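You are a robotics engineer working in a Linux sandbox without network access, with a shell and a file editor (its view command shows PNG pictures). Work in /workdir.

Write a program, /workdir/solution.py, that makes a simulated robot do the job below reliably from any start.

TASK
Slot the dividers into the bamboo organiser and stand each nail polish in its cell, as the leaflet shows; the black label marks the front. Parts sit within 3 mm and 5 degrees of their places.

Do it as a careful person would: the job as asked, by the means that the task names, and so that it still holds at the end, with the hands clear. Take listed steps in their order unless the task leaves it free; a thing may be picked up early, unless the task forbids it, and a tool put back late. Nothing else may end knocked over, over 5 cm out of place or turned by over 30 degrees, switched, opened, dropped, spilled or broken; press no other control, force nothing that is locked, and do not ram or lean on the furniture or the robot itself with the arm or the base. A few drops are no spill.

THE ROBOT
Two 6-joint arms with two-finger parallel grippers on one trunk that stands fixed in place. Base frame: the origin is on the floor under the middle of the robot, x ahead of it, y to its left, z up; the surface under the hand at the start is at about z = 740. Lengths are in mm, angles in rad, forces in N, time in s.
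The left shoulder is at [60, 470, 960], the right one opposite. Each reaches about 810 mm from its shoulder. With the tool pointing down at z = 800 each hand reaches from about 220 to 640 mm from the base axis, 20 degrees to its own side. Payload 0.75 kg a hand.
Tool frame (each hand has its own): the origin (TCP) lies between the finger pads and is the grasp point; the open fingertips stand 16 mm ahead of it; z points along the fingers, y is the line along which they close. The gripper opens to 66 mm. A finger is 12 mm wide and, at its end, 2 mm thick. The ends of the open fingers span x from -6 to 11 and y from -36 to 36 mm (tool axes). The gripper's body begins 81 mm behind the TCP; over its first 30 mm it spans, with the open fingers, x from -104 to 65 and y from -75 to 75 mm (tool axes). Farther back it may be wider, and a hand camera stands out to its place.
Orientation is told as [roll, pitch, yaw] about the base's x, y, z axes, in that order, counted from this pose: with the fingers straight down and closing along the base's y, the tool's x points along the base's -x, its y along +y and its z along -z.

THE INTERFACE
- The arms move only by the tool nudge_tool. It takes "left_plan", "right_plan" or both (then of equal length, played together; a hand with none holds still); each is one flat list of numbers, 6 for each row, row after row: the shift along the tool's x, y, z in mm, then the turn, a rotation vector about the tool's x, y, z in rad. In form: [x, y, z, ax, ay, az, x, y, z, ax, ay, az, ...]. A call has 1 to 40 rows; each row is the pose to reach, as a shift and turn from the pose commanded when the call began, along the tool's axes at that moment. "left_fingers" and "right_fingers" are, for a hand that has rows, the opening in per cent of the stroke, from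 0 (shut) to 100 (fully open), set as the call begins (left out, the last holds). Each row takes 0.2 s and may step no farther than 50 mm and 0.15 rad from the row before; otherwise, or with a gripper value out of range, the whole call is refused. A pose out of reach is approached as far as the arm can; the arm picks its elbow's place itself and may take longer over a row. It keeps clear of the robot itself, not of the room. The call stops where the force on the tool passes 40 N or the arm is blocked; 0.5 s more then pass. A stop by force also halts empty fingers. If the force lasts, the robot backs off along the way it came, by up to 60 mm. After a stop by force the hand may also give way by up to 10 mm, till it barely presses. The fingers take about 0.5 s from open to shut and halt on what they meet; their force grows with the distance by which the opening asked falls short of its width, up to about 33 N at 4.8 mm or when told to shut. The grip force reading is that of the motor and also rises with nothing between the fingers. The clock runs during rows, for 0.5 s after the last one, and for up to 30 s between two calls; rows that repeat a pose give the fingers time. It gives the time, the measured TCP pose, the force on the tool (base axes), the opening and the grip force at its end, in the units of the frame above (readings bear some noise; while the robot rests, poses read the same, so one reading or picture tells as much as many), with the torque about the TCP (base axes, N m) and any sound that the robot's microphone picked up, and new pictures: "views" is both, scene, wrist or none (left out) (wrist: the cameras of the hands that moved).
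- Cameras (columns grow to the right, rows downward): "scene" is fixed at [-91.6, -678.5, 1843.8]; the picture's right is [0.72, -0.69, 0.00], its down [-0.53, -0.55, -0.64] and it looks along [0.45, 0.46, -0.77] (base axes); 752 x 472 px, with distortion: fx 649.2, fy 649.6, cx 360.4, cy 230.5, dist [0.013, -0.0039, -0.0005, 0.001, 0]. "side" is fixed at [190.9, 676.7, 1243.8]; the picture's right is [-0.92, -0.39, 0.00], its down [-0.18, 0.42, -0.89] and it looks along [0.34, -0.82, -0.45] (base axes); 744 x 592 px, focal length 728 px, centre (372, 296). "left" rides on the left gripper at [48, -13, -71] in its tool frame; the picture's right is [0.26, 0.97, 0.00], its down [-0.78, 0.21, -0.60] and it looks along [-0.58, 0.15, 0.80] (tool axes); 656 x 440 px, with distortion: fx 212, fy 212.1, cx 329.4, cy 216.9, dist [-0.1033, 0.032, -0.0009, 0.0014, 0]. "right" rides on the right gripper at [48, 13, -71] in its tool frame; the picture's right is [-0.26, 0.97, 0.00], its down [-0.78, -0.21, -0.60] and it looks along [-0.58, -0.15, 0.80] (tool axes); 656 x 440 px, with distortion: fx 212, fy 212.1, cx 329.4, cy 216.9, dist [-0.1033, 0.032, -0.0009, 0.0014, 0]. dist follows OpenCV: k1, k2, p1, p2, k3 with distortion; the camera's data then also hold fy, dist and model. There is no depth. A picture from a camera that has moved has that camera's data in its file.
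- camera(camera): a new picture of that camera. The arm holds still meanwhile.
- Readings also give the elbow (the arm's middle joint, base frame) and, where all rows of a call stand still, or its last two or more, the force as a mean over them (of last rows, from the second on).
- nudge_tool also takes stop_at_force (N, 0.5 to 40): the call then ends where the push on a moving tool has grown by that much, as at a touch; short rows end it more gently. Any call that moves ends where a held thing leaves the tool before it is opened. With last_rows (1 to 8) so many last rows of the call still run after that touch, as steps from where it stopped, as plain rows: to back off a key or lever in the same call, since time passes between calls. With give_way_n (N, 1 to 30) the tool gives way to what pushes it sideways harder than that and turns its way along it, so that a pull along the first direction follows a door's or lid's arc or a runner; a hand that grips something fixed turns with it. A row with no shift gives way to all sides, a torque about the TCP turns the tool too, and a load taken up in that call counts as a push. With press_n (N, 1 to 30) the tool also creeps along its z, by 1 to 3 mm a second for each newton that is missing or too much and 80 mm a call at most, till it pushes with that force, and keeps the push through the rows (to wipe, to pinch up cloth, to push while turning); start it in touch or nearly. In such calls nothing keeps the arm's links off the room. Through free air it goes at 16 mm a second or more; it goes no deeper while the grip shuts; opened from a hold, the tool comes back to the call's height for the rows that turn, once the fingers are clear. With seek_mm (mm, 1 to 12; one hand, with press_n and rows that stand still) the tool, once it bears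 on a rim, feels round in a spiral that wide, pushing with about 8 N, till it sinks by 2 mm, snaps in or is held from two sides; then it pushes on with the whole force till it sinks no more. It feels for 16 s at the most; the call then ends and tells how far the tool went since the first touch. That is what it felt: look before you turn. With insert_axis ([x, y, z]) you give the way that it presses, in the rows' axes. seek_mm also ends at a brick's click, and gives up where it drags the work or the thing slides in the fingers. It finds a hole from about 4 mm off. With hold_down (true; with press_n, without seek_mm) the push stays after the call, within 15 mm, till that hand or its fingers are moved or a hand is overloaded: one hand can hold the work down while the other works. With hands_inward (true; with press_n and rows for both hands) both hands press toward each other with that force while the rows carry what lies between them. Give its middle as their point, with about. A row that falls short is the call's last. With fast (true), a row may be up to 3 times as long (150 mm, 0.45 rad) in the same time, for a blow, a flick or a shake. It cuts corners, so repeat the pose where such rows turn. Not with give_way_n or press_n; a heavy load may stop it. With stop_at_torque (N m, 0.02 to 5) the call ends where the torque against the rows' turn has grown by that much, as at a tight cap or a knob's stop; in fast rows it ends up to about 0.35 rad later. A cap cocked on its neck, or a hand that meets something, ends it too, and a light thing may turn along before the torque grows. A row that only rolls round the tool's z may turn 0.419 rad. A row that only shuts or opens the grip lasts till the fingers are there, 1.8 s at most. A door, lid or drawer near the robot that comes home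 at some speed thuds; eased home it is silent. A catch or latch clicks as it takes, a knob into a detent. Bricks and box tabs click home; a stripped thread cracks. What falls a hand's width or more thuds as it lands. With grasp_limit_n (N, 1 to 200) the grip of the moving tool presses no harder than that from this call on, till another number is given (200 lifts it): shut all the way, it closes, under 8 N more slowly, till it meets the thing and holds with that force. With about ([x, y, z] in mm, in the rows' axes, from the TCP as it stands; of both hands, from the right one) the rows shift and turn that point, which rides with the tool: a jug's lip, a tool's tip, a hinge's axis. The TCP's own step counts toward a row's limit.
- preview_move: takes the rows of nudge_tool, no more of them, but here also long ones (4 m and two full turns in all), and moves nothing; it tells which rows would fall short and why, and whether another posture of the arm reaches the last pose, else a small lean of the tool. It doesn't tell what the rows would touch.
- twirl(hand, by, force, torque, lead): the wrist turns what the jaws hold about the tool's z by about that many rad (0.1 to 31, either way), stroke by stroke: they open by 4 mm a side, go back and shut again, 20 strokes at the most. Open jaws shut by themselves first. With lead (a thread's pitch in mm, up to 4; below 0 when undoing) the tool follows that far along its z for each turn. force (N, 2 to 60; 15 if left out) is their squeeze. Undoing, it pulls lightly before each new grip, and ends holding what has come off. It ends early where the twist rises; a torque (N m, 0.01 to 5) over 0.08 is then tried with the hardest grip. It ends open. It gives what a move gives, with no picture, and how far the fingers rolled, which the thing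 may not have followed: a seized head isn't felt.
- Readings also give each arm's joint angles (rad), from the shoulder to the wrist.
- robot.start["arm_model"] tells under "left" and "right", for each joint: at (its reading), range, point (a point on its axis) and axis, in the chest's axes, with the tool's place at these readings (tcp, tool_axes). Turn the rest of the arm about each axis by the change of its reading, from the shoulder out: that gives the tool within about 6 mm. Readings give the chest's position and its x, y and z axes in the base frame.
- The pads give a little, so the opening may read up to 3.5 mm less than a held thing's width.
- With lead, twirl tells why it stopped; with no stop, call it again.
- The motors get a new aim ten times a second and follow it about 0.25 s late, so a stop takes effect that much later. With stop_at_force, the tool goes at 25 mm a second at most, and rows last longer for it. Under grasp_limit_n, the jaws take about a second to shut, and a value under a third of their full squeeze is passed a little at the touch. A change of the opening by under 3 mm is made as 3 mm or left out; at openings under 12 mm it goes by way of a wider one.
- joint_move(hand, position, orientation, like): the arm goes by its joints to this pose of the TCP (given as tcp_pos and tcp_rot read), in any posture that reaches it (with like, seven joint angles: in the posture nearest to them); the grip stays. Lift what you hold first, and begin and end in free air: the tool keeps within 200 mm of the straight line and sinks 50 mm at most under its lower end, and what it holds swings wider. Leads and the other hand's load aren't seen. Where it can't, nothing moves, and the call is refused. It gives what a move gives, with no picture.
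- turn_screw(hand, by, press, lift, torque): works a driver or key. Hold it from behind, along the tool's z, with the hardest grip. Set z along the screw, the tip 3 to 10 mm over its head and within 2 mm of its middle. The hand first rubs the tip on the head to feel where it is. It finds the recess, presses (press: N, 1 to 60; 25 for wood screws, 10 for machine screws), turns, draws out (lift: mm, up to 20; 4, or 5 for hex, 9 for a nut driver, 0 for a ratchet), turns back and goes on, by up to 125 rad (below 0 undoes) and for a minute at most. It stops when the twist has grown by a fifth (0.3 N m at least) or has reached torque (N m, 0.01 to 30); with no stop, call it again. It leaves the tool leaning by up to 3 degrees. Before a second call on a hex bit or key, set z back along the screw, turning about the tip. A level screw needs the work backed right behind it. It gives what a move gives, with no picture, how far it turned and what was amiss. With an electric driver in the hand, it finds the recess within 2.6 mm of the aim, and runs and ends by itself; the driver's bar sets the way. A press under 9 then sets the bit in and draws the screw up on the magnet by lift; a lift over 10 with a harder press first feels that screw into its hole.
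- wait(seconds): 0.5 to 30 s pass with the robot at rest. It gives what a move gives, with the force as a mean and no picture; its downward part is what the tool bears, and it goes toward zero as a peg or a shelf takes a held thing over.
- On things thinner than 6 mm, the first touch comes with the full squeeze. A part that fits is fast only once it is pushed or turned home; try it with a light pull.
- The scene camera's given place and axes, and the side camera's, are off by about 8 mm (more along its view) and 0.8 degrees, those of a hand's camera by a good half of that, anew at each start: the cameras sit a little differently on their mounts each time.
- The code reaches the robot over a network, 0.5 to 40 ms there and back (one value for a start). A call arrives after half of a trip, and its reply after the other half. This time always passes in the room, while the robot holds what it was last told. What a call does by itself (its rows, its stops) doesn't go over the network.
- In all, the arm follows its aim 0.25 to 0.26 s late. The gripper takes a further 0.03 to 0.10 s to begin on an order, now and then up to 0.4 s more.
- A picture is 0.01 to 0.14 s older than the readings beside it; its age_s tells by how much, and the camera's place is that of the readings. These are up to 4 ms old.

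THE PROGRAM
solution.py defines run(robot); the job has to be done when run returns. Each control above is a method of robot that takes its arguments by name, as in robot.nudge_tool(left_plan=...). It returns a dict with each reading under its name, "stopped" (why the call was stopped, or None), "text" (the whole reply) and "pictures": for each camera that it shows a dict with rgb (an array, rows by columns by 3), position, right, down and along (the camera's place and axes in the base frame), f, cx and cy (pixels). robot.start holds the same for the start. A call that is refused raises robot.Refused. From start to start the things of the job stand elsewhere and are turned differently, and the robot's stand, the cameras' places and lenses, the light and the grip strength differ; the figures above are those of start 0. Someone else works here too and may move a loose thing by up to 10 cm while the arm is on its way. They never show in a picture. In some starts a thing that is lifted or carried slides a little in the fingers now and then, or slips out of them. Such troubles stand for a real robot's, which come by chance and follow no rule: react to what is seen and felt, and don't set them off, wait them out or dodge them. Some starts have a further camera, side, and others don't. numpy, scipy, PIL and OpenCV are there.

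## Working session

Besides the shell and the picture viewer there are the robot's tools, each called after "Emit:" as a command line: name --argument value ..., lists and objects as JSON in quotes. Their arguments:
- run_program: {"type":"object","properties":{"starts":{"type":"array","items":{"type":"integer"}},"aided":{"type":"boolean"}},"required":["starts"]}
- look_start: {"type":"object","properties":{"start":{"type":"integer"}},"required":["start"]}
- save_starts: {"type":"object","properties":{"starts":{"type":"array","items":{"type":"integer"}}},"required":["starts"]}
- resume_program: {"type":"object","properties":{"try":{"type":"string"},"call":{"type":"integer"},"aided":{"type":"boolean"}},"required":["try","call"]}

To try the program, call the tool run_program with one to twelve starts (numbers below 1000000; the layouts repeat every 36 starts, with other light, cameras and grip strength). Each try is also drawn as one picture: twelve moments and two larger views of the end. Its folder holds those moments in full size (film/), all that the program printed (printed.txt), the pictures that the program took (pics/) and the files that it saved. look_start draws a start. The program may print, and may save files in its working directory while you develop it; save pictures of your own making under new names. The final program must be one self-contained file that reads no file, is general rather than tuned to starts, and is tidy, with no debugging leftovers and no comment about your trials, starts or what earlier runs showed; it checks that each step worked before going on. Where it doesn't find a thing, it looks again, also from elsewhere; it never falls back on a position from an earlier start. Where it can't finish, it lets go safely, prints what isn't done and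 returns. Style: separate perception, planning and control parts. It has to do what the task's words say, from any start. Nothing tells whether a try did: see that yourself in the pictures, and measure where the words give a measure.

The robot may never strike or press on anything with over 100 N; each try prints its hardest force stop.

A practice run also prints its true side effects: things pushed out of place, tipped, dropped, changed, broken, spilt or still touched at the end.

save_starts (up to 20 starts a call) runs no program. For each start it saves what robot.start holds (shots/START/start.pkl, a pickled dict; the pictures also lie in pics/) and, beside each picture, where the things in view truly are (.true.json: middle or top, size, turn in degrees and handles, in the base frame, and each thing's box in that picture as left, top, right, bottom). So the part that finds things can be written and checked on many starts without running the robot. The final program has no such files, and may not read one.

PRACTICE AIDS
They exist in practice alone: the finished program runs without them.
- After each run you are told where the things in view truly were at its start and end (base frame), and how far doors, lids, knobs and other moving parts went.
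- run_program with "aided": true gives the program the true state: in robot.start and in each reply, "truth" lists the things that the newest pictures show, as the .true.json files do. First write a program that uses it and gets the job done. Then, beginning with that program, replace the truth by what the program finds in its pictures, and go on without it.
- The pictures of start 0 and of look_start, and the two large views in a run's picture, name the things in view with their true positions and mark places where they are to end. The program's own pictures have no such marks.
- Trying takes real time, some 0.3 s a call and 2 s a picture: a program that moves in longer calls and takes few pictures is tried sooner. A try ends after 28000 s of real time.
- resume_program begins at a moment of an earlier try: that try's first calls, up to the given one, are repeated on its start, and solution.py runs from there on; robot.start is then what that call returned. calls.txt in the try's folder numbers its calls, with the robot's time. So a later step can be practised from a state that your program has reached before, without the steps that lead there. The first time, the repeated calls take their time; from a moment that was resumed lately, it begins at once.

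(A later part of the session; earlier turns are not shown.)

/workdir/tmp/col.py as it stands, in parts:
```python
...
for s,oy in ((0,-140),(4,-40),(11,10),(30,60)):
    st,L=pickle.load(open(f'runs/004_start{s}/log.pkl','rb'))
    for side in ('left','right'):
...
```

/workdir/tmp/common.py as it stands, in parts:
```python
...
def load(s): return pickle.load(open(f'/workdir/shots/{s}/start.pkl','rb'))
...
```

View /workdir/tmp/a.png

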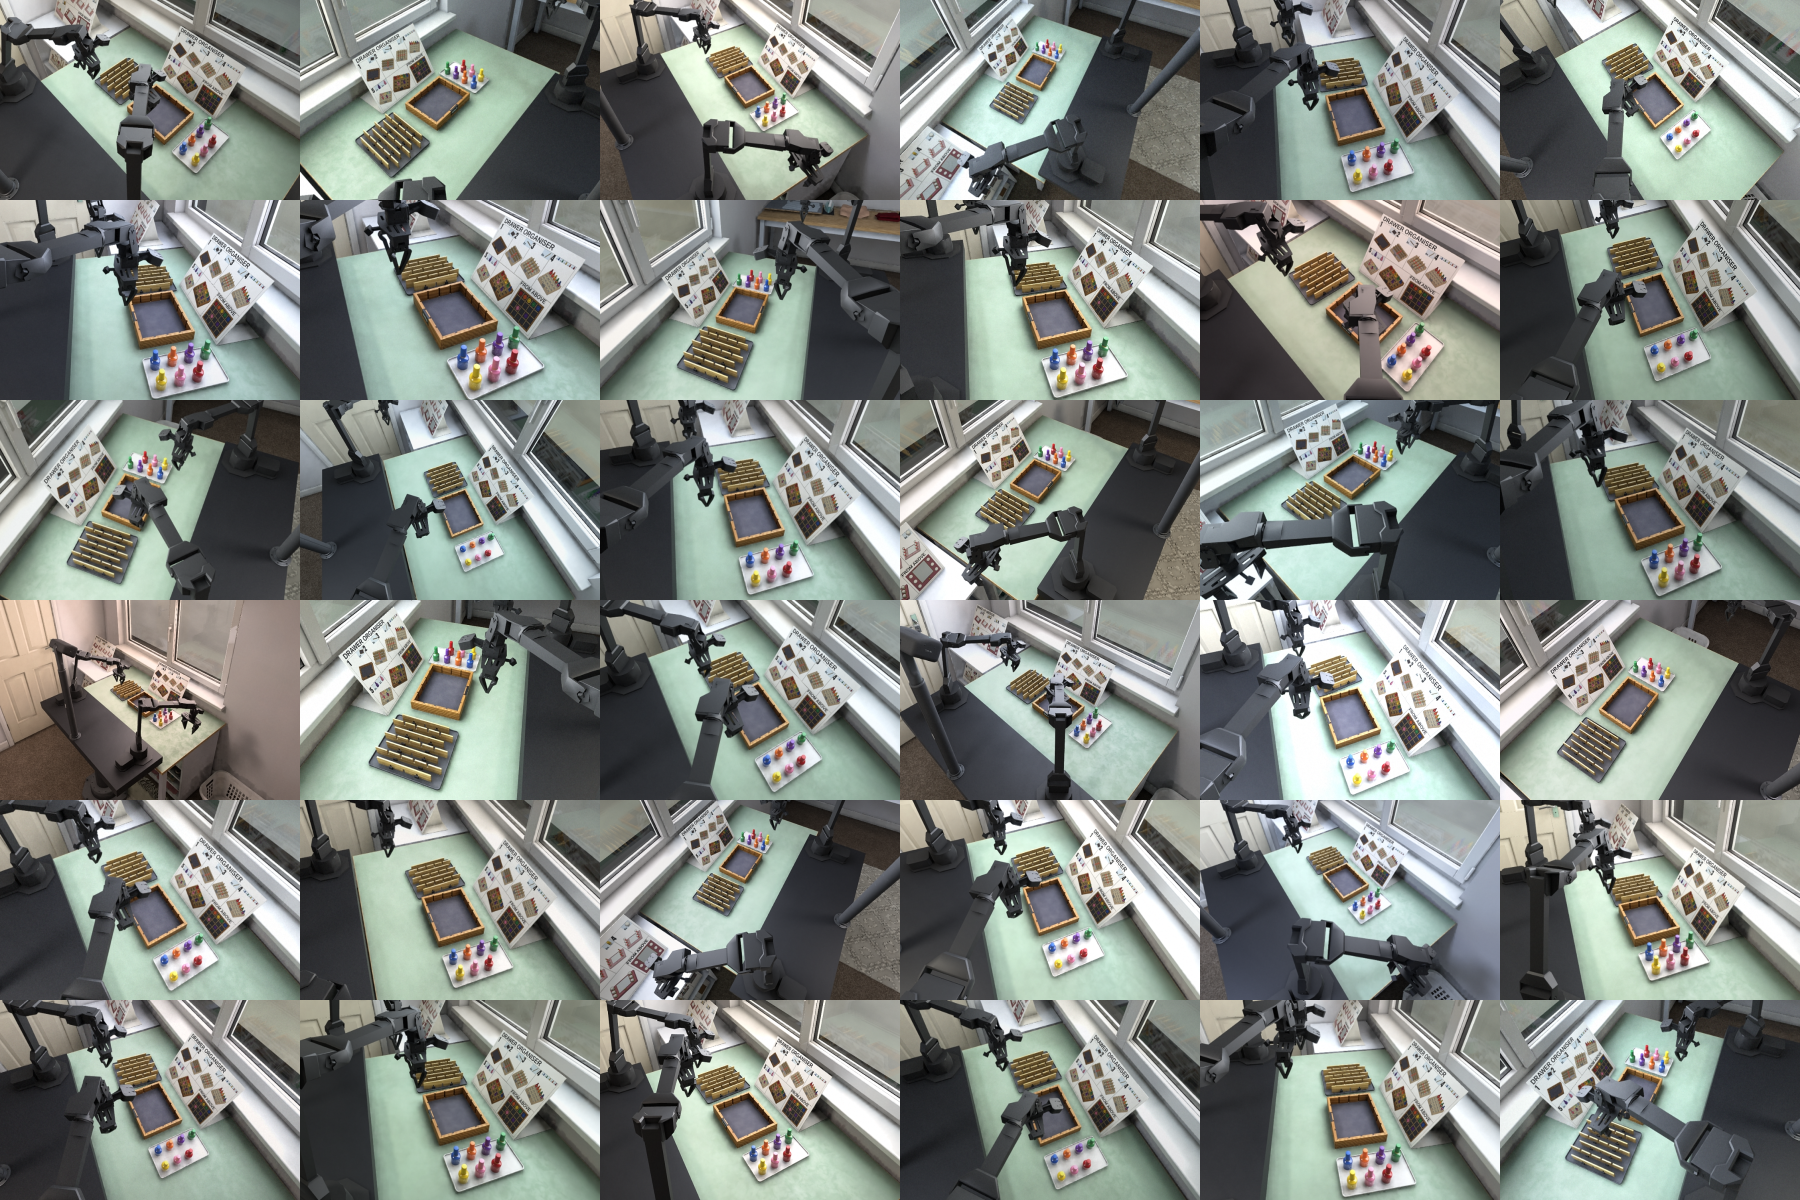

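```bash
cd /workdir; cat > src/10_geometry.py <<'E'
import itertools

import cv2
import numpy as np
from scipy.spatial.transform import Rotation

# --------------------------------------------------------------------------------------------------
# Geometry: poses are 4 x 4 matrices, twists are [shift, rotation vector], lengths are in mm.
# --------------------------------------------------------------------------------------------------

X, Y, Z = np.eye(3)
DOWNWARD = np.diag([-1.0, 1.0, -1.0])


def unit(vectors):
    vectors = np.asarray(vectors, float)
    return vectors / np.maximum(np.linalg.norm(vectors, axis=-1, keepdims=True), 1e-9)


def wrap(angle):
    return (angle + np.pi) % (2 * np.pi) - np.pi


def skew(v):
    return np.array([[0, -v[2], v[1]], [v[2], 0, -v[0]], [-v[1], v[0], 0.0]])


def turn(axis, angle):
    k = skew(axis)
    return np.eye(3) + np.sin(angle) * k + (1 - np.cos(angle)) * k @ k


def pose(position=(0, 0, 0), rotation=None):
    result = np.eye(4)
    result[:3, 3] = position
    if rotation is not None:
        result[:3, :3] = rotation
    return result


def flat_pose(x, y, z, yaw):
    return pose((x, y, z), turn(Z, yaw))


def yaw_of(place):
    return np.arctan2(place[1, 0], place[0, 0])


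def inverse(place):
    return pose(-place[:3, :3].T @ place[:3, 3], place[:3, :3].T)


def apply(place, points):
    return np.asarray(points, float) @ place[:3, :3].T + place[:3, 3]


def shifted(place, shift):
    return pose(place[:3, 3] + shift, place[:3, :3])


def twist_pose(twist):
    return pose(twist[:3], turn(unit(twist[3:]), np.linalg.norm(twist[3:])))


def pose_twist(place):
    return np.r_[place[:3, 3], Rotation.from_matrix(place[:3, :3]).as_rotvec()]


def gap(start, end):
    """The shift and the turn from one pose to another, along the axes of their common frame."""
    return np.r_[end[:3, 3] - start[:3, 3], Rotation.from_matrix(end[:3, :3] @ start[:3, :3].T).as_rotvec()]


def blend(start, end, part):
    step = gap(start, end) * part
    return pose(start[:3, 3] + step[:3], twist_pose(step)[:3, :3] @ start[:3, :3])


def adjoint(place):
    rotation = place[:3, :3]
    return np.block([[rotation, skew(place[:3, 3]) @ rotation], [np.zeros((3, 3)), rotation]])


def spread(shift, degrees):
    """The covariance of a twist with these standard deviations."""
    return np.diag(np.r_[np.broadcast_to(shift, 3), np.radians(np.broadcast_to(degrees, 3))] ** 2)


def tool_pose(position, yaw, tilt=0.0):
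    """The tool pointing down, its tip swung by tilt toward the heading yaw."""
    return pose(position, turn(Z, yaw) @ DOWNWARD @ turn(Y, -tilt))


class Chain:
    """The kinematics of one arm."""

    JOINTS = [0, 1, 3, 4, 5, 6]
    LEVER = np.r_[1, 1, 1, 200, 200, 200]
    MARGIN = np.array([0.1, 0.1, 0.25, 0.1, 0.08, 0.1])

    def __init__(self, model, chest):
        self.zero = np.array(model["at"])[self.JOINTS]
        self.low, self.high = np.array(model["range"])[self.JOINTS].T
        self.points = apply(chest, np.array(model["point"])[self.JOINTS])
        self.axes = unit(np.array(model["axis"])[self.JOINTS] @ chest[:3, :3].T)
        self.home = chest @ pose(model["tcp"], Rotation.from_matrix(np.array(model["tool_axes"]).T).as_matrix())
        self.shoulder = self.points[1]
        self.wrist = apply(inverse(self.home), self.points[4])

    def forward(self, angles):
        """The tool's pose, and the joints' twists in the base frame as columns."""
        place, twists = np.eye(4), np.zeros((6, 6))
        for i, (axis, point, angle) in enumerate(zip(self.axes, self.points, angles - self.zero)):
            twists[3:, i] = place[:3, :3] @ axis
            twists[:3, i] = skew(apply(place, point)) @ twists[3:, i]
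            rotation = turn(axis, angle)
            place = place @ pose(point - rotation @ point, rotation)
        return place @ self.home, twists

    def solve(self, goal, angles):
        """The joint angles near the given ones that reach the goal, or None."""
        angles = np.array(angles, float)
        for _ in range(40):
            place, twists = self.forward(angles)
            error = gap(place, goal) * self.LEVER
            if np.abs(error).max() < 0.01:
                inside = (angles > self.low + self.MARGIN).all() and (angles < self.high - self.MARGIN).all()
                return angles if inside else None
            jacobian = adjoint(pose(-place[:3, 3])) @ twists * self.LEVER[:, None]
            step = np.linalg.solve(jacobian.T @ jacobian + np.eye(6), jacobian.T @ error)
            angles += step * min(1.0, 0.35 / np.abs(step).max())
        return None

    def posture(self, goal):
        """Elbow-up joint angles for the goal, or None."""
        offset = apply(goal, self.wrist) - self.shoulder
        zero_heading = np.arctan2(*np.cross(self.axes[1], Z)[1::-1])
        for flip in (0, np.pi):
            waist = wrap(self.zero[0] + (np.arctan2(offset[1], offset[0]) - zero_heading + flip) * self.axes[0][2])
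            seed = np.array([waist, 0.0, 1.3, 0.0, 1.3, 0.0])
            place = self.forward(seed)[0]
            if (place[:3, 3] - self.shoulder)[:2] @ offset[:2] > 0:
                seed[5] = yaw_of(inverse(place) @ goal)
                return self.solve(goal, seed)
        return None

    def stretch(self, goal):
        """The distance from the shoulder to the wrist with the tool at the goal."""
        return np.linalg.norm(apply(goal, self.wrist) - self.shoulder)
E
cat > src/20_models.py <<'E'
# --------------------------------------------------------------------------------------------------
# Models: the parts, the hand and the leaflet's plan.
# The organiser's frame lies on the table under its middle, with x from the label to the back.
# A divider's frame is the middle of its top edge, with x along it. A bottle's is its foot.
# --------------------------------------------------------------------------------------------------

TABLE, TRAY_FLOOR = 740.0, 5.0
ORGANISER_HALF = np.array([111.5, 137.0])
WALL, RIB, RIM, FLOOR, PITCH = 8.0, 4.0, 46.0, 6.0, 51.0
DIVIDER_HALF = {"long": 128.5, "short": 103.0}
DIVIDER_HEIGHT, DIVIDER_THICKNESS, NOTCH, NOTCH_MOUTH = 40.0, 5.0, 5.7, 8.0
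RACK_KINDS, RACK_PITCH, RACK_HALF = ["short", "long"] * 3 + ["short"], 33.0, np.array([140.0, 120.0])
BODY_RADIUS, SHOULDER, CAP_RADIUS, COLLAR, BOTTLE_HEIGHT = 17.6, 32.0, 9.0, 44.0, 76.0
FULL_OPENING = 66.0

# The leaflet: long dividers first, then the short ones, then the bottles.
SLOTS = ([("long", flat_pose(x * PITCH, 0, RIM, -np.pi / 2)) for x in (1, 0, -1)]
         + [("short", flat_pose(0, y * PITCH, RIM, 0)) for y in (1.5, 0.5, -0.5, -1.5)])
CELLS = {colour: pose((x * PITCH, y * PITCH, FLOOR)) for colour, x, y in (
    ("red", 1.5, 2), ("orange", 1.5, 1), ("yellow", 1.5, 0), ("green", 1.5, -1), ("blue", 1.5, -2),
    ("pink", -0.5, 1), ("purple", -0.5, -1))}

# Hue, its tolerance (degrees) and the least saturation.
TINTS = {"red": (357, 11, 0.55), "orange": (22, 10, 0.55), "yellow": (54, 12, 0.5), "green": (138, 25, 0.38),
         "blue": (219, 16, 0.48), "purple": (272, 22, 0.4), "pink": (326, 22, 0.2), "bamboo": (38, 22, 0.22)}

# Kinds of edge: of a lit top face, against what lies behind, of wood on the lining, of a finger, of a bottle.
TOP, OUTLINE, BORDER, DARK, PAINT = range(5)


class Shape:
    """Boxes that hide what lies behind them, and points on the edges that a picture shows."""

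    def __init__(self):
        self.boxes, self.rows = np.zeros((0, 2, 3)), np.zeros((0, 13))

    def box(self, corner, opposite):
        self.boxes = np.concatenate([self.boxes, np.sort([corner, opposite], axis=0)[None]])

    def edge(self, start, end, face, outward, kind):
        """Points 1 mm apart on the edge where a face with this normal ends toward outward."""
        start, end = np.array(start, float), np.array(end, float)
        count = max(1, int(np.linalg.norm(end - start) - 1))
        along = unit(end - start)
        points = (start + end) / 2 + along * (np.arange(count) - (count - 1) / 2)[:, None]
        self.rows = np.vstack([self.rows, np.c_[points, np.tile(np.r_[along, face, outward, kind], (count, 1))]])

    def edges(self, eye):
        """The rows of the edge points that are turned toward the eye."""
        to_eye, kind = unit(eye - self.rows[:, :3]), self.rows[:, 12]
        facing, outer_facing = (to_eye * self.rows[:, 6:9]).sum(1), (to_eye * self.rows[:, 9:12]).sum(1)
        return self.rows[(facing > 0.03) & ((kind != OUTLINE) | (outer_facing < 0.02)) | (kind == DARK)]

    def hides(self, eye, points):
        ray = points - eye
        ray[np.abs(ray) < 1e-9] = 1e-9
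        crossings = (self.boxes[None] - eye) / ray[:, None, None, :]
        enter, leave = crossings.min(2).max(2), crossings.max(2).min(2)
        return ((enter < leave) & (enter < 1) & (leave > 0)).any(1)

    def covers(self, eye, points):
        """Like hides, for points of the shape's own edges."""
        return self.hides(eye, points)


class BottleShape(Shape):
    """A solid of revolution, whose outline depends on where it is seen from."""

    def __init__(self, colour):
        super().__init__()
        self.colour = colour
        for radius, low, high in ((BODY_RADIUS, 0, SHOULDER + 4), (CAP_RADIUS, SHOULDER, BOTTLE_HEIGHT)):
            for x, y in ((1.0, 0.45), (0.8, 0.8), (0.45, 1.0)):
                self.box((-radius * x, -radius * y, low), (radius * x, radius * y, high))

    def edges(self, eye):
        outline = Shape()
        bearing, distance = np.arctan2(eye[1], eye[0]), np.hypot(eye[0], eye[1])
        for radius, low, high in ((BODY_RADIUS, 2, SHOULDER), (CAP_RADIUS, COLLAR + 2, BOTTLE_HEIGHT - 1)):
            for side in (-1, 1) if distance > radius + 2 else ():
                outward = turn(Z, bearing + side * np.arccos(radius / distance)) @ X
                outline.edge(outward * radius + Z * low, outward * radius + Z * high, np.zeros(3), outward, PAINT)
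        rings = [outline.rows]
        for radius, height in ((BODY_RADIUS - 0.5, 0.5), (BODY_RADIUS - 0.3, SHOULDER), (CAP_RADIUS - 0.4, BOTTLE_HEIGHT)):
            angles = np.arange(0, 2 * np.pi, 1 / radius)
            outward = np.c_[np.cos(angles), np.sin(angles), 0 * angles]
            points = outward * radius + Z * height
            to_eye = unit(eye - points)
            near = (to_eye * outward).sum(1) > 0
            keep = near if height < SHOULDER else ~near
            if height == SHOULDER:
                keep &= (to_eye * unit(outward + 0.85 * Z)).sum(1) > 0
            rings.append(np.c_[points, np.cross(Z, outward), 0 * points, outward, 0 * angles + PAINT][keep])
        return np.vstack(rings)

    def covers(self, eye, points):
        ray = eye[:2] - points[:, :2]
        part = np.clip(-(points[:, :2] * ray).sum(1) / np.maximum((ray * ray).sum(1), 1e-9), 0, 1)
        nearest = points + part[:, None] * (eye - points)
        behind_cap = (np.hypot(*nearest[:, :2].T) < CAP_RADIUS + 1) & (nearest[:, 2] < BOTTLE_HEIGHT + CAP_RADIUS)
        return behind_cap & (points[:, 2] < COLLAR)


def between_slots(half, centres, width):
    ends = [-half] + [centre + side * width / 2 for centre in centres for side in (-1, 1)] + [half]
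    return list(zip(ends[::2], ends[1::2]))


def grid_lines(count):
    return (np.arange(count) - (count - 1) / 2) * PITCH


def organiser_shape():
    shape = Shape()
    for axis, side in itertools.product((0, 1), (-1, 1)):
        out, along = np.eye(3)[axis] * side, np.eye(3)[1 - axis]
        span = along * ORGANISER_HALF[1 - axis]
        outer, groove, inner = (out * (ORGANISER_HALF[axis] - depth) for depth in (0, WALL, WALL + RIB))
        shape.box(outer - span, groove + span + Z * RIM)
        shape.edge(outer - span + Z * RIM, outer + span + Z * RIM, Z, out, TOP)
        shape.edge(outer - span + Z * 2, outer + span + Z * 2, out, -Z, OUTLINE)
        ribs = between_slots(ORGANISER_HALF[1 - axis] - WALL - RIB, grid_lines(4 - axis), NOTCH_MOUTH)
        for i, (start, end) in enumerate(np.array(ribs)[..., None] * along):
            shape.box(inner + start, groove + end + Z * RIM)
            shape.edge(inner + start + Z * RIM, inner + end + Z * RIM, Z, -out, TOP)
            shape.edge(inner + start + Z * FLOOR, inner + end + Z * FLOOR, -out, -Z, BORDER)
            if i > 0:
                shape.edge(inner + start + Z * RIM, groove + start + Z * RIM, Z, -along, TOP)
            if i < len(ribs) - 1:
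                shape.edge(inner + end + Z * RIM, groove + end + Z * RIM, Z, along, TOP)
    return shape


def divider_shape(kind):
    """Long dividers are notched from above, short ones from below."""
    shape = Shape()
    half, y, height = DIVIDER_HALF[kind], DIVIDER_THICKNESS / 2, DIVIDER_HEIGHT
    upper, lower = (grid_lines(4), []) if kind == "long" else ([], grid_lines(3))
    for notches, top in ((upper, 0), (lower, -height / 2)):
        for start, end in between_slots(half, notches, NOTCH):
            shape.box((start, -y, top - height / 2), (end, y, top))
    for side in (-1, 1):
        for start, end in between_slots(half, upper, NOTCH_MOUTH):
            shape.edge((start, side * y, 0), (end, side * y, 0), Z, side * Y, TOP)
            x = end if side > 0 else start
            shape.edge((x, -y, 0), (x, y, 0), Z, side * X, TOP)
        for start, end in between_slots(half, lower, NOTCH_MOUTH):
            shape.edge((start, side * y, -height), (end, side * y, -height), side * Y, -Z, OUTLINE)
        for way in (-1, 1):
            corner = (way * half, side * y, 2 - height), (way * half, side * y, 0)
            shape.edge(*corner, side * Y, way * X, OUTLINE)
            shape.edge(*corner, way * X, side * Y, OUTLINE)
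    return shape


def joined(parts):
    """One shape from (shape, pose) pairs that are turned by about whole right angles."""
    whole = Shape()
    for shape, place in parts:
        rows = shape.rows.copy()
        rows[:, :12] = (rows[:, :12].reshape(-1, 3) @ place[:3, :3].T).reshape(-1, 12)
        rows[:, :3] += place[:3, 3]
        whole.rows = np.vstack([whole.rows, rows])
        for corners in shape.boxes:
            whole.box(*apply(place, corners))
    return whole


# One finger in the tool frame, y counted from its inner face: two convex hulls, and its outline.
FINGER_HULLS = [np.array(corners, float) for corners in (
    [(10, 0, 15), (0, 0, 15), (10, 2, 15), (24, 20, -42), (24, 3, -42), (-22, 5, -53), (-22, 20, -53)],
    [(31, 3, -51), (31, 26, -51), (24, 22, -42), (32, 27, -59), (28, 27, -67), (-22, 5, -53), (-22, 5, -68),
     (22, 3, -70), (22, 30, -70)])]
FINGER_OUTLINE = [((10, 2, 15), (20, 15, -26), Y), ((0, 0, 15), (-16, 4.4, -35), -Y), ((10, 0, 15), (0, 0, 15), Z)]


def finger_shape(opening):
    shape = Shape()
    for side, (start, end, outward) in itertools.product((-1, 1), FINGER_OUTLINE):
        start, end = ((np.array(point) + Y * opening / 2) * (1, side, 1) for point in (start, end))
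        shape.edge(start, end, np.zeros(3), outward * (1, side, 1), DARK)
    return shape


def hand_shape(opening):
    """Generous boxes round the fingers, the gripper's body, its camera and the wrist."""
    shape = Shape()
    for side, (back, front, thickness, high, low) in itertools.product((-1, 1), (
            (-7, 14, 9, -6, 18), (-16, 21, 17, -32, -6), (-26, 34, 32, -81, -32))):
        shape.box((back, side * (opening / 2 - 1), high), (front, side * (opening / 2 + thickness), low))
    shape.box((-104, -75, -130), (65, 75, -81))
    shape.box((30, -40, -110), (85, 40, -58))
    shape.box((-45, -45, -260), (45, 45, -130))
    return shape


ORGANISER = organiser_shape()
DIVIDERS = {kind: divider_shape(kind) for kind in DIVIDER_HALF}
E
cat > src/30_vision.py <<'E'
# --------------------------------------------------------------------------------------------------
# Perception, part 1: finding shapes in one picture and fitting them to its edges.
# --------------------------------------------------------------------------------------------------

class View:
    """A picture with its lens, and the part of it that the fingers leave free."""

    def __init__(self, picture, camera):
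        self.camera = camera
        self.rgb = picture["rgb"].astype(np.float32)
        self.focal = np.array([picture["f"], picture.get("fy", picture["f"])])
        self.centre = np.array([picture["cx"], picture["cy"]])
        self.distortion = np.array(picture.get("dist", np.zeros(5)), float)
        self.free = np.zeros(self.rgb.shape[:2], np.uint8)
        self.free[3:-3, 3:-3] = 1

    def project(self, points):
        depth = np.maximum(points[..., 2], 1e-3)
        x, y = np.clip(points[..., 0] / depth, -20, 20), np.clip(points[..., 1] / depth, -20, 20)
        k1, k2, p1, p2, k3 = self.distortion
        r2 = x * x + y * y
        near = np.minimum(r2, 6.0)
        gain = 1 + near * (k1 + near * (k2 + near * k3))
        return np.stack([x * gain + 2 * p1 * x * y + p2 * (r2 + 2 * x * x),
                         y * gain + p1 * (r2 + 2 * y * y) + 2 * p2 * x * y], -1) * self.focal + self.centre

    def sample(self, pixels, image=None):
        pixels = pixels.astype(np.float32)
        return cv2.remap(self.rgb if image is None else image, pixels[..., 0], pixels[..., 1], cv2.INTER_LINEAR,
                         borderMode=cv2.BORDER_REPLICATE)

    def is_free(self, pixels):
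        height, width = self.free.shape
        return self.free[np.clip(np.round(pixels[..., 1]), 0, height - 1).astype(int),
                         np.clip(np.round(pixels[..., 0]), 0, width - 1).astype(int)] > 0

    def mask_fingers(self, tool, opening, margin=6):
        mask = np.zeros_like(self.free)
        mix = np.linspace(0, 1, 7)[:, None, None, None]
        for side, hull in itertools.product((-1, 1), FINGER_HULLS):
            corners = apply(tool, (hull + Y * opening / 2) * (1, side, 1))
            points = (corners[:, None] * mix + corners[None] * (1 - mix)).reshape(-1, 3)
            pixels = np.clip(self.project(points[points[:, 2] > 3]), -3000, 3000)
            cv2.fillConvexPoly(mask, cv2.convexHull(pixels.astype(np.int32)), 1)
        self.free[cv2.dilate(mask, np.ones((2 * margin + 1,) * 2, np.uint8)) > 0] = 0


def likeness(rgb, tint):
    """How well the colours of an image match a named tint, from 0 to 1."""
    hue, tolerance, least = TINTS[tint]
    hsv = cv2.cvtColor(rgb.astype(np.float32) / 255, cv2.COLOR_RGB2HSV)
    off = np.degrees(wrap(np.radians(hsv[..., 0] - hue))) / tolerance
    return (np.exp(-off ** 4) * np.clip((hsv[..., 1] - least) / 0.12 + 0.8, 0, 1)
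            * np.clip(hsv[..., 2] / 0.06 - 1.5, 0, 1)).astype(np.float32)


class EdgeScan:
    """The visible edge points of a shape at a pose, and what the picture shows across each of them."""

    STEP = 0.5

    def __init__(self, view, shape, place, others, reach, spacing=3.0):
        eye = inverse(place)[:3, 3]
        rows, tangent = self._visible(view, shape, place, others, spacing)
        self.count = len(rows)
        if not self.count:
            return
        points = apply(place, rows[:, :3])
        self.pixels = view.project(points)
        normal = tangent[:, ::-1] * (1, -1)
        inward = view.project(apply(place, rows[:, :3] - 0.2 * rows[:, 9:12])) - self.pixels
        normal *= np.where((normal * inward).sum(1) < 0, -1, 1)[:, None]
        slope = np.stack([((view.project(points + 0.01 * a) - self.pixels) * normal).sum(1) * 100 for a in (X, Y, Z)], 1)
        self.jacobian = np.hstack([slope, np.cross(points, slope)])
        steps = int(reach / self.STEP) + 1
        self.offsets = np.arange(-steps, steps + 1) * self.STEP
        line = self.pixels[:, None] + normal[:, None] * (np.arange(-steps - 2, steps + 3) * self.STEP)[None, :, None]
        colour = sum(view.sample(line + tangent[:, None] * along) for along in (-1.2, 0, 1.2)) / 3
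        if isinstance(shape, BottleShape):
            contrast = self._paint_contrast(colour, shape.colour)
        else:
            contrast = self._wood_contrast(colour, rows[:, 12:], (unit(eye - rows[:, :3]) * rows[:, 9:12]).sum(1) > 0.05)
        usable = view.is_free(line[:, 2:-2])
        self.response = np.where(usable, contrast ** 2 / (contrast ** 2 + 0.15 ** 2), 0.3)
        change = colour[:, 3:-1] - colour[:, 1:-3] + 0.5 * (colour[:, 4:] - colour[:, :-4])
        self.sharpness = np.linalg.norm(change, axis=2) * (contrast > 0.05) * usable

    @staticmethod
    def _visible(view, shape, place, others, spacing):
        eye = inverse(place)[:3, 3]
        rows = shape.edges(eye)
        points = apply(place, rows[:, :3])
        pixels = view.project(points)
        keep = (points[:, 2] > 8) & view.is_free(pixels)
        rows, pixels = rows[keep], pixels[keep]
        tangent = view.project(apply(place, rows[:, :3] + 0.2 * rows[:, 3:6])) - pixels
        keep = np.diff(np.cumsum(np.linalg.norm(tangent, axis=1) * 5 / spacing).astype(int), prepend=-1) > 0
        rows, tangent = rows[keep], unit(tangent[keep])
        lifted = rows[:, :3] + 0.3 * rows[:, 6:9] + 0.3 * rows[:, 9:12] * (rows[:, 12:] != BORDER)
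        keep = ~shape.covers(eye, lifted)
        for other, other_place in others:
            relative = inverse(other_place) @ place
            keep[keep] = ~other.hides(apply(relative, eye), apply(relative, lifted[keep]))
        return rows[keep], tangent[keep]

    @staticmethod
    def _wood_contrast(colour, kind, wood_beyond):
        """Top faces are lighter than what adjoins them, wood is warmer than all else, fingers are darker."""
        light = np.log(colour[..., :2].mean(2) + 20)
        warmth = np.log((colour[..., 0] + 20) / (colour[..., 2] + 20))
        lighter, warmer = light[:, 4:] - light[:, :-4], warmth[:, 4:] - warmth[:, :-4]
        lighter = np.maximum(lighter * ((kind == TOP) * 1.0 - (kind == DARK)), 0)
        warmer = np.maximum(warmer, 0) * np.where((kind == TOP) & wood_beyond[:, None] | (kind == DARK), 0, 1.3)
        return np.hypot(lighter, warmer)

    @staticmethod
    def _paint_contrast(colour, tint):
        """A change of hue counts where the bottle's own colour lies just inside of it."""
        logs = np.log(colour + 20)
        step = logs[:, 4:] - logs[:, :-4]
        step -= 0.6 * step.mean(2, keepdims=True)
        inside = np.pad(likeness(colour, tint), ((0, 0), (0, 6)), mode="edge")
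        inside = np.max([inside[:, 4 + i:inside.shape[1] - 6 + i] for i in (0, 3, 6)], axis=0)
        return np.linalg.norm(step, axis=2) * inside

    def peaks(self):
        """The offset of the best edge on each line, and its strength."""
        s = self.sharpness
        is_peak = (s[:, 1:-1] >= s[:, :-2]) & (s[:, 1:-1] > s[:, 2:]) & (s[:, :-2] > 0) & (s[:, 2:] > 0)
        nearness = np.exp(-0.5 * (self.offsets[1:-1] / self.offsets[-1] * 1.5) ** 2)
        merit = is_peak * self.response[:, 1:-1] * s[:, 1:-1] ** 0.5 * nearness
        row, best = np.arange(self.count), merit.argmax(1) + 1
        before, at, after = s[row, best - 1], s[row, best], s[row, best + 1]
        found = merit[row, best - 1] > 0
        fine = np.where(found, 0.5 * (before - after) / np.minimum(before - 2 * at + after, -1e-6), 0)
        return self.offsets[best] + fine * self.STEP, self.response[row, best] * found


class Fit:
    """A shape's pose in a picture. Its edges ask for a twist from there with matrix @ twist = target."""

    def __init__(self, view, shape, guess, covariance, others):
        self.view, self.shape, self.others = view, shape, others
        self.pose, self.share, self.count, self.in_view = guess, 0.0, 0, 0
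        scale = np.r_[1, 1, 1, 150, 150, 150]
        values, vectors = np.linalg.eigh(covariance * np.outer(scale, scale))
        basis = vectors * np.sqrt(np.maximum(values, 1e-6)) / scale[:, None]
        random = np.random.default_rng(0)
        for part in (1.0, 0.4, 0.15):
            if not self._search(basis * part, random):
                break
        self._refine(basis, np.linalg.solve(basis, pose_twist(self.pose @ inverse(guess))))

    def _search(self, basis, random):
        """Moves to the pose within the prior whose edges respond best; tells whether the prior was wide."""
        probe = EdgeScan(self.view, self.shape, self.pose, self.others, 1, 6.0)
        if probe.count < 4:
            return False
        reach = float(np.clip(2.5 * np.percentile(np.linalg.norm(probe.jacobian @ basis, axis=1), 80), 3, 70))
        scan = EdgeScan(self.view, self.shape, self.pose, self.others, reach, 5.0 if probe.count > 40 else 2.5)
        if scan.count < 4:
            return False
        effect = scan.jacobian @ basis
        middle, rows = len(scan.offsets) // 2, np.arange(scan.count)
        curvature, axes = np.linalg.eigh(effect.T @ effect / scan.count)
        cloud, blur = random.standard_normal((1500, 6)), reach / 7
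        while True:
            smooth = cv2.dilate(scan.response.astype(np.float32), np.ones((1, 2 * int(blur) + 1), np.uint8))
            smooth = cv2.GaussianBlur(smooth, (0, 1), max(blur / scan.STEP * 0.7, 0.5))
            smooth[:, [0, -1]] = 0.1
            for _ in range(2):
                columns = np.clip(np.rint(cloud @ effect.T / scan.STEP).astype(int) + middle, 0, 2 * middle)
                best = cloud[np.argsort(0.003 * (cloud ** 2).sum(1) - smooth[rows, columns].mean(1))[:60]]
                scatter = axes / np.sqrt(np.maximum(curvature, 0) / (0.5 * blur) ** 2 + 6)
                cloud = np.vstack([best, np.repeat(best, 9, 0) + random.standard_normal((540, 6)) @ scatter.T])
            if blur < 1:
                self.pose = twist_pose(basis @ best[0]) @ self.pose
                return reach > 8
            blur *= 0.65

    def _refine(self, basis, moved):
        for reach, tolerance in ((4, 2.0), (3, 1.2), (2, 0.8), (2, 0.6)):
            scan = EdgeScan(self.view, self.shape, self.pose, self.others, reach)
            if scan.count < 8:
                return
            offset, strength = scan.peaks()
            effect, step = scan.jacobian @ basis, np.zeros(6)
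            for _ in range(4):
                weight = strength / (1 + ((offset - effect @ step) / tolerance) ** 2) ** 2
                step = np.linalg.solve(effect.T @ (effect * weight[:, None]) + np.eye(6), effect.T @ (weight * offset) - moved)
            moved = moved + step
            self.pose = twist_pose(basis @ step) @ self.pose
        residual = offset - effect @ step
        self.pixels, self.good = scan.pixels, (strength > 0.3) & (np.abs(residual) < 1.0)
        self.in_view, self.count, self.share = scan.count, int(self.good.sum()), float(self.good.mean())
        self.surprise = float(np.linalg.norm(moved))
        orthogonal, self.matrix = np.linalg.qr(scan.jacobian * np.sqrt(weight)[:, None])
        self.target = orthogonal.T @ (residual * np.sqrt(weight))


def table_grid(height, cell):
    x, y = np.meshgrid(np.arange(150, 860, cell), np.arange(-720, 720, cell), indexing="ij")
    return np.stack([x, y, np.full(x.shape, height)], -1).astype(float)


def propose_wood(view, camera, shape, height, count=6, cell=5.0):
    """Level poses at this height where the picture's bamboo-coloured patches resemble the shape, best first."""
    grid = table_grid(height + shape.boxes[..., 2].mean() + 8, cell)
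    pixels = view.project(apply(inverse(camera), grid))
    wood = np.where(view.is_free(pixels), view.sample(pixels, likeness(view.rgb, "bamboo")), 0.35).astype(np.float32)
    offsets = np.stack(np.meshgrid(*[np.arange(-44, 45) * cell] * 2, indexing="ij"), -1)
    yaws, scores = np.radians(np.arange(-90, 90, 7.5)), []
    for yaw in yaws:
        local = (offsets @ turn(Z, yaw)[:2, :2])[:, :, None]
        outside = np.maximum(np.maximum(shape.boxes[:, 0, :2] - local, local - shape.boxes[:, 1, :2]), 0)
        distance = np.linalg.norm(outside, axis=-1).min(-1)
        on, off = distance < 7, (distance > 28) & (distance < 60)
        scores.append(cv2.filter2D(wood, -1, (on / on.sum() - off / off.sum()).astype(np.float32)))
    scores, found = np.array(scores), []
    for _ in range(count):
        k, i, j = np.unravel_index(scores.argmax(), scores.shape)
        if scores[k, i, j] < 0.15:
            break
        found.append(flat_pose(*grid[i, j, :2], height, yaws[k]))
        scores[np.arange(k - 2, k + 3) % len(yaws), max(i - 4, 0):i + 5, max(j - 4, 0):j + 5] = -1
    return found


def propose_bottles(view, camera, colours, count=3, cell=4.0):
    """For each colour, poses of a standing bottle whose outline that colour fills, best first."""
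    feet = table_grid(TABLE + TRAY_FLOOR, cell)
    toward = unit(camera[:3, 3] - feet)
    across = unit(np.cross(Z, toward))
    upward = np.cross(toward, across)
    inside = [Z * z + across * s for z, s in ((12, 0), (28, -10), (28, 10), (36, 0), (52, 0), (62, 0), (72, 0))]
    outside = [Z * z + across * s for z in (20, 40, 66) for s in (-26, 26)]
    outside += [Z * BOTTLE_HEIGHT + upward * 20, -upward * 25]
    pixels = [view.project(apply(inverse(camera), feet + offset)) for offset in inside + outside]
    weights = [1 / len(inside)] * len(inside) + [-1 / len(outside)] * len(outside)
    found = {}
    for colour in colours:
        image = likeness(view.rgb, colour) * view.free
        scores = sum(weight * view.sample(p, image) for weight, p in zip(weights, pixels))
        scores, found[colour] = cv2.GaussianBlur(scores, (0, 0), 0.8), []
        for _ in range(count):
            i, j = np.unravel_index(scores.argmax(), scores.shape)
            if scores[i, j] < 0.35:
                break
            found[colour].append(pose(feet[i, j]))
            scores[max(i - 5, 0):i + 6, max(j - 5, 0):j + 6] = -1
    return found
E
cat > src/40_estimate.py <<'E'
# --------------------------------------------------------------------------------------------------
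# Perception, part 2: one Kalman filter over the arms' errors, the cameras' mounts and the parts' poses.
# --------------------------------------------------------------------------------------------------

class Frame:
    """A pose within a parent frame, with six error terms: a twist along its own axes."""

    def __init__(self, parent, local, terms):
        self.parent, self.local, self.terms = parent, local, terms

    def effect(self, place):
        return adjoint(place)

    def correct(self, error):
        self.local = self.local @ twist_pose(error)


class ArmFrame(Frame):
    """The end of an arm, whose six error terms are offsets of the joints' readings."""

    def __init__(self, chain, terms):
        super().__init__(None, np.eye(4), terms)
        self.chain, self.offsets = chain, np.zeros(6)

    def read(self, angles):
        self.angles = angles
        self.local, self.twists = self.chain.forward(angles + self.offsets)

    def effect(self, place):
        return self.twists

    def correct(self, error):
        self.offsets = self.offsets + error
        self.read(self.angles)


class Estimate:
    """A tree of named frames with the joint covariance of their errors."""

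    def __init__(self):
        self.frames, self.covariance = {}, np.zeros((0, 0))

    def _terms(self, name, covariance):
        if name in self.frames:
            terms = self.frames[name].terms
        else:
            terms = slice(len(self.covariance), len(self.covariance) + 6)
            self.covariance = np.pad(self.covariance, (0, 6))
        self.covariance[terms], self.covariance[:, terms] = 0, 0
        self.covariance[terms, terms] = covariance
        return terms

    def put(self, name, parent, local, covariance):
        self.frames[name] = Frame(parent, local, self._terms(name, covariance))

    def put_arm(self, name, chain, covariance):
        self.frames[name] = ArmFrame(chain, self._terms(name, covariance))

    def loosen(self, name, covariance):
        terms = self.frames[name].terms
        self.covariance[terms, terms] += covariance

    def fade(self, name, keep, covariance):
        """Lets a frame's error relax toward zero with this covariance, keeping a part of it."""
        frame = self.frames[name]
        frame.local = twist_pose(pose_twist(frame.local) * keep)
        self.covariance[frame.terms] *= keep
        self.covariance[:, frame.terms] *= keep
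        self.loosen(name, covariance * (1 - keep ** 2))

    def _locate(self, name):
        if name is None:
            return np.eye(4), np.zeros((6, len(self.covariance)))
        frame = self.frames[name]
        place, jacobian = self._locate(frame.parent)
        place = place @ frame.local
        jacobian[:, frame.terms] += frame.effect(place)
        return place, jacobian

    def relation(self, name, within):
        """A frame's pose within another, and how the error terms move it there."""
        (place, jacobian), (base, base_jacobian) = self._locate(name), self._locate(within)
        return inverse(base) @ place, adjoint(inverse(base)) @ (jacobian - base_jacobian)

    def pose(self, name, within=None):
        return self.relation(name, within)[0]

    def predict(self, name, within):
        place, jacobian = self.relation(name, within)
        return place, jacobian @ self.covariance @ jacobian.T

    def learn(self, name, within, fit):
        total = np.zeros(len(self.covariance))
        for _ in range(3):
            place, jacobian = self.relation(name, within)
            effect = fit.matrix @ jacobian
            gain = np.linalg.solve(effect @ self.covariance @ effect.T + np.eye(6), effect @ self.covariance).T
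            error = gain @ (fit.target - fit.matrix @ pose_twist(place @ inverse(fit.pose)) + effect @ total)
            for frame in self.frames.values():
                frame.correct((error - total)[frame.terms])
            total = error
        self.covariance -= gain @ effect @ self.covariance
        self.covariance = (self.covariance + self.covariance.T) / 2
E
python - <<'E'
import pickle
st=pickle.load(open('/workdir/shots/0/start.pkl','rb'))
print([k for k in st]); print(st['chest position'],st['chest axes']); print(st['arm_model']['left'])
E
```

```text
['stopped', 'text', 'time', 'left_tcp_pos', 'left_tcp_rot', 'left_ft_force', 'left_wrist_torque', 'left_gripper_width', 'left_grasp_force', 'left_joint angles', 'left_elbow', 'right_tcp_pos', 'right_tcp_rot', 'right_ft_force', 'right_wrist_torque', 'right_gripper_width', 'right_grasp_force', 'right_joint angles', 'right_elbow', 'chest position', 'chest axes', 'pictures', 'arm_model']
[0.1, -0.2, 959.9] [[1.0, 0.0, 0.0], [0.0, 1.0, 0.0], [0.0, 0.0, 1.0]]
{'at': [1.07163, 0.43232, 0.0, 0.8971, 0.0007, 1.82631, 1.07024], 'range': [[-3.05433, 3.05433], [-1.81514, 1.22173], [0.0, 0.0], [0.03491, 3.10669], [-3.05433, 3.05433], [-1.8326, 2.19911], [-3.05433, 3.05433]], 'point': [[60.0, 470.0, -48.0], [60.0, 470.0, 0.0], [60.0, 470.0, 0.0], [146.1, 312.2, 247.4], [239.0, 141.7, 295.3], [285.5, 56.4, 319.2], [284.8, 57.7, 214.4]], 'axis': [[0.0, 0.0, -1.0], [0.8779, 0.4788, 0.0], [0.0, 0.0, 0.0], [0.8779, 0.4788, 0.0], [-0.4649, 0.8525, -0.239], [0.878, 0.4786, -0.0007], [0.0073, -0.012, 0.9999]], 'slides': [False, False, False, False, False, False, False], 'tcp': [284.1, 58.8, 119.4], 'tool_axes': [[-1.0, 0.0007, 0.0065], [0.0008, 0.9999, 0.012], [-0.0065, 0.012, -0.9999]]}
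```

```bash
cd /workdir; cat > build.py <<'E'
import glob,sys
# python build.py [dev-file ...] : concatenates src/*.py (+ dev files) into solution.py ; 'lib' writes tmp/lib.py only
parts=[open(f).read().strip('\n') for f in sorted(glob.glob('/workdir/src/*.py'))]
text=parts[0]+'\n'+'\n\n\n'.join(parts[1:])+'\n' if parts[0].startswith('"""') else '\n\n\n'.join(parts)+'\n'
open('/workdir/tmp/lib.py','w').write(text)
if sys.argv[1:]!=['lib']:
    open('/workdir/solution.py','w').write(text+''.join('\n\n'+open(f).read() for f in sys.argv[1:]))
E
python build.py lib
cat > tmp/dbg.py <<'E'
import cv2, numpy as np
def draw(view, fits, scale=1, text=''):
    im = view.rgb[:, :, ::-1].astype(np.uint8).copy()
    cs,_=cv2.findContours(1-view.free,cv2.RETR_LIST,cv2.CHAIN_APPROX_NONE); cv2.drawContours(im,cs,-1,(255,0,255),1)
    im = cv2.resize(im, None, fx=scale, fy=scale, interpolation=cv2.INTER_CUBIC)
    for f in fits:
        if not hasattr(f,'pixels'): continue
        for p, g in zip(f.pixels, f.good):
            cv2.circle(im, tuple(int(round(16*v)) for v in (p + 0.5) * scale - 0.5), 12 if scale<2 else 18, (255, 0, 0) if g else (0, 0, 255), -1, cv2.LINE_AA, 4)
    cv2.putText(im,text,(5,im.shape[0]-8),0,0.55,(0,255,255),1,cv2.LINE_AA)
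    return im
def sheet(ims,cols,path='/workdir/tmp/a.png',scale=1):
    h=max(i.shape[0] for i in ims); w=max(i.shape[1] for i in ims)
    ims=[cv2.copyMakeBorder(i,0,h-i.shape[0],0,w-i.shape[1],0) for i in ims]
    while len(ims)%cols: ims.append(np.zeros_like(ims[0]))
    im=np.vstack([np.hstack(ims[i:i+cols]) for i in range(0,len(ims),cols)])
    cv2.imwrite(path,cv2.resize(im,None,fx=scale,fy=scale,interpolation=cv2.INTER_AREA) if scale!=1 else im)
E
cat > tmp/e1.py <<'E'
import sys,time,pickle; sys.path.insert(0,'tmp')
from lib import *
from dbg import *
np.set_printoptions(precision=1,suppress=True,linewidth=200)
def rpose(o,s): return pose(o[s+'_tcp_pos'],Rotation.from_euler('xyz',o[s+'_tcp_rot']).as_matrix()@DOWNWARD)
def cpose(p): return pose(p['position'],Rotation.from_matrix(np.array([p['right'],p['down'],p['along']]).T).as_matrix())
WOB=spread(0.7,0.15)
out={}
for s,oy in ((0,-140),(30,60),(4,-40),(11,10)):
    st,L=pickle.load(open(f'runs/004_start{s}/log.pkl','rb'))
    E=Estimate(); E.put('org',None,pose((540,oy,740)),spread((1,1,1),0.1))
    for side in ('left','right'):
        ch=Chain(st['arm_model'][side],pose(st['chest position']))
        E.put_arm(side,ch,np.diag(np.array([25,20,20,45,25,50])**2*1e-6)); E.put(side+' tool',side,np.eye(4),WOB)
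        E.put(side+' camera',side+' tool',inverse(rpose(st,side))@cpose(st['pictures'][side]),spread((4,4,6),0.5))
        E.frames[side].read(np.array(st[side+'_joint angles'])[Chain.JOINTS])
    line=[]
    for side,p,R,o in L:
        if not o['pictures']: continue
        E.frames[side].read(np.array(o[side+'_joint angles'])[Chain.JOINTS]); E.fade(side+' tool',0.3,WOB)
        cam=side+' camera'; v=View(o['pictures'][side],cam); v.mask_fingers(E.pose(side+' tool',cam),o[side+'_gripper_width'],12)
        g,c=E.predict('org',cam); t=time.time(); f=Fit(v,ORGANISER,g,c*1.5,[])
        if f.share>0.4: E.learn('org',cam,f)
        line.append('%d/%.1f'%(f.share*100,getattr(f,'surprise',-1)))
    print(s,' '.join(line))
    for side in ('left','right'):
        T,c=E.predict(side+' tool',side+' camera'); c2=E.covariance[E.frames[side+' camera'].terms,E.frames[side+' camera'].terms]
        print(side,E.frames[side].offsets*1000,E.frames[side+' camera'].local[:3,3],np.sqrt(np.diag(c2))*[1,1,1,1e3,1e3,1e3])
        by={}
        for sd,p,R,o in L:
            if sd==side and o['pictures']: by.setdefault(round(o[side+'_gripper_width']),[]).append((o[side+'_gripper_width'],o['pictures'][side]))
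        pics={}
        for w,l in by.items():
            p=dict(l[0][1]); p['rgb']=np.mean([q['rgb'] for _,q in l],0); pics[np.mean([a for a,_ in l])]=p
        out[s,side]=(T,c,pics)
pickle.dump(out,open('tmp/mounts.pkl','wb')); print([list(v[2]) for v in out.values()])
E
time python tmp/e1.py
```

```text
0 95/1.7 98/1.6 75/1.4 85/1.0 90/1.1 90/0.7 95/0.8 96/1.0 92/0.8 89/0.9 94/0.7 95/0.9 92/0.7 97/1.0 95/0.9 90/1.5 92/0.8 96/1.1 89/0.7 99/0.7 92/0.9 95/0.8 97/1.7 98/1.0 90/0.9 0/-1.0 94/1.1 95/0.9 89/0.8 93/0.5 96/1.0 90/1.3 98/1.2 93/1.1 96/0.8 96/1.3 96/0.6 94/0.7 96/0.8 99/0.4 96/1.6 94/0.8 98/1.2 92/0.9
left [ 20.9  11.   -7.8 -67.5  18.1 -43.1] [ 51.  -12.7 -75.7] [0.6 0.8 0.7 1.2 5.2 6.9]
right [-16.9   0.8  -1.6  49.9  14.7 -26. ] [ 47.1   7.8 -71. ] [0.5 0.5 0.5 1.1 5.2 6.9]
30 98/1.0 96/1.3 89/0.8 98/0.8 93/0.8 94/1.6 86/1.2 98/0.5 92/1.0 77/1.3 94/0.2 88/1.0 96/1.1 100/0.5 92/0.9 99/0.2 92/1.5 93/1.0 93/0.7 96/0.8 93/1.1 97/1.0 88/1.7 97/1.5 92/1.9 97/1.2 81/0.8 95/1.7 94/0.9 90/1.0 94/1.0 89/1.1 98/1.0 94/1.0 92/0.5 89/1.9 99/1.1 91/0.5 98/0.7 86/1.2 92/0.6 86/0.6 92/1.4 93/1.0
left [-3.5  2.7 -4.   1.  22.  40.7] [ 50.2 -12.2 -82.6] [0.5 0.6 0.6 1.2 5.2 6.9]
right [  3.5   6.  -10.1  -6.9  16.8  -4.8] [ 45.   11.3 -66.5] [0.6 0.7 0.7 1.3 5.2 6.9]
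4 90/1.5 98/1.9 92/2.8 96/1.1 94/1.6 94/0.9 81/1.7 85/1.2 97/1.2 87/1.7 98/0.9 96/0.9 95/0.7 95/0.8 96/0.5 97/0.8 98/0.8 98/0.6 97/0.7 96/0.6 94/1.2 87/1.0 96/1.3 97/1.4 94/1.8 90/0.8 94/1.1 97/0.8 97/0.7 99/1.7 88/1.2 87/1.4 96/0.5 96/1.0 97/2.1 89/0.6 79/1.6 98/0.8 94/1.6 96/1.5 97/1.5 96/1.7 94/1.4 97/1.4
left [ 16.6  -2.1  10.9 -33.8 -15.2  -9.7] [ 52.5 -12.  -71.2] [0.6 0.7 0.6 1.2 5.2 6.8]
right [-16.1   4.2  -1.3  24.5  31.1 -79.6] [ 51.5  12.3 -73.2] [0.6 0.7 0.6 1.1 5.2 6.9]
11 93/1.1 97/1.9 93/1.7 92/1.6 97/1.7 97/1.7 98/1.1 97/1.2 96/0.9 95/1.1 98/0.9 90/1.7 96/0.9 93/0.7 93/1.4 96/0.4 89/1.2 95/2.3 98/0.9 76/1.2 92/1.0 90/1.1 84/1.3 98/1.1 92/1.2 96/1.4 99/0.6 68/1.9 94/1.1 95/0.9 98/1.2 98/0.6 97/1.6 96/0.7 98/1.1 97/1.2 95/0.6 73/1.3 96/1.8 98/0.9 93/0.9 100/1.4 96/1.0 81/1.0
left [ 1.7  3.   0.7  2.1  1.8 52.6] [ 43.2 -11.3 -66.8] [0.5 0.6 0.6 1.2 5.2 6.9]
right [-22.2   0.7   1.5  47.9  23.7  16.1] [ 52.   16.6 -77.5] [0.6 0.6 0.6 1.2 5.2 6.9]
[[np.float64(7.5), np.float64(0.0), np.float64(65.92500000000001), np.float64(5.9), np.float64(26.0), np.float64(26.6)], [np.float64(26.0), np.float64(0.0), np.float64(66.0), np.float64(5.900000000000001)], [np.float64(7.233333333333333), np.float64(65.9), np.float64(0.0), np.float64(6.0), np.float64(26.0)], [np.float64(66.0), np.float64(0.0), np.float64(26.0), np.float64(6.0), np.float64(6.6)], [np.float64(0.0), np.float64(6.0), np.float64(26.0), np.float64(66.0), np.float64(7.75)], [np.float64(0.0), np.float64(26.0), np.float64(66.0)], [np.float64(25.9), np.float64(0.0), np.float64(5.9142857142857155), np.float64(65.9)], [np.float64(0.0), np.float64(5.9), np.float64(25.899999999999995), np.float64(65.8)]]
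real	0m8.169s
user	0m13.704s
sys	0m1.004s
```

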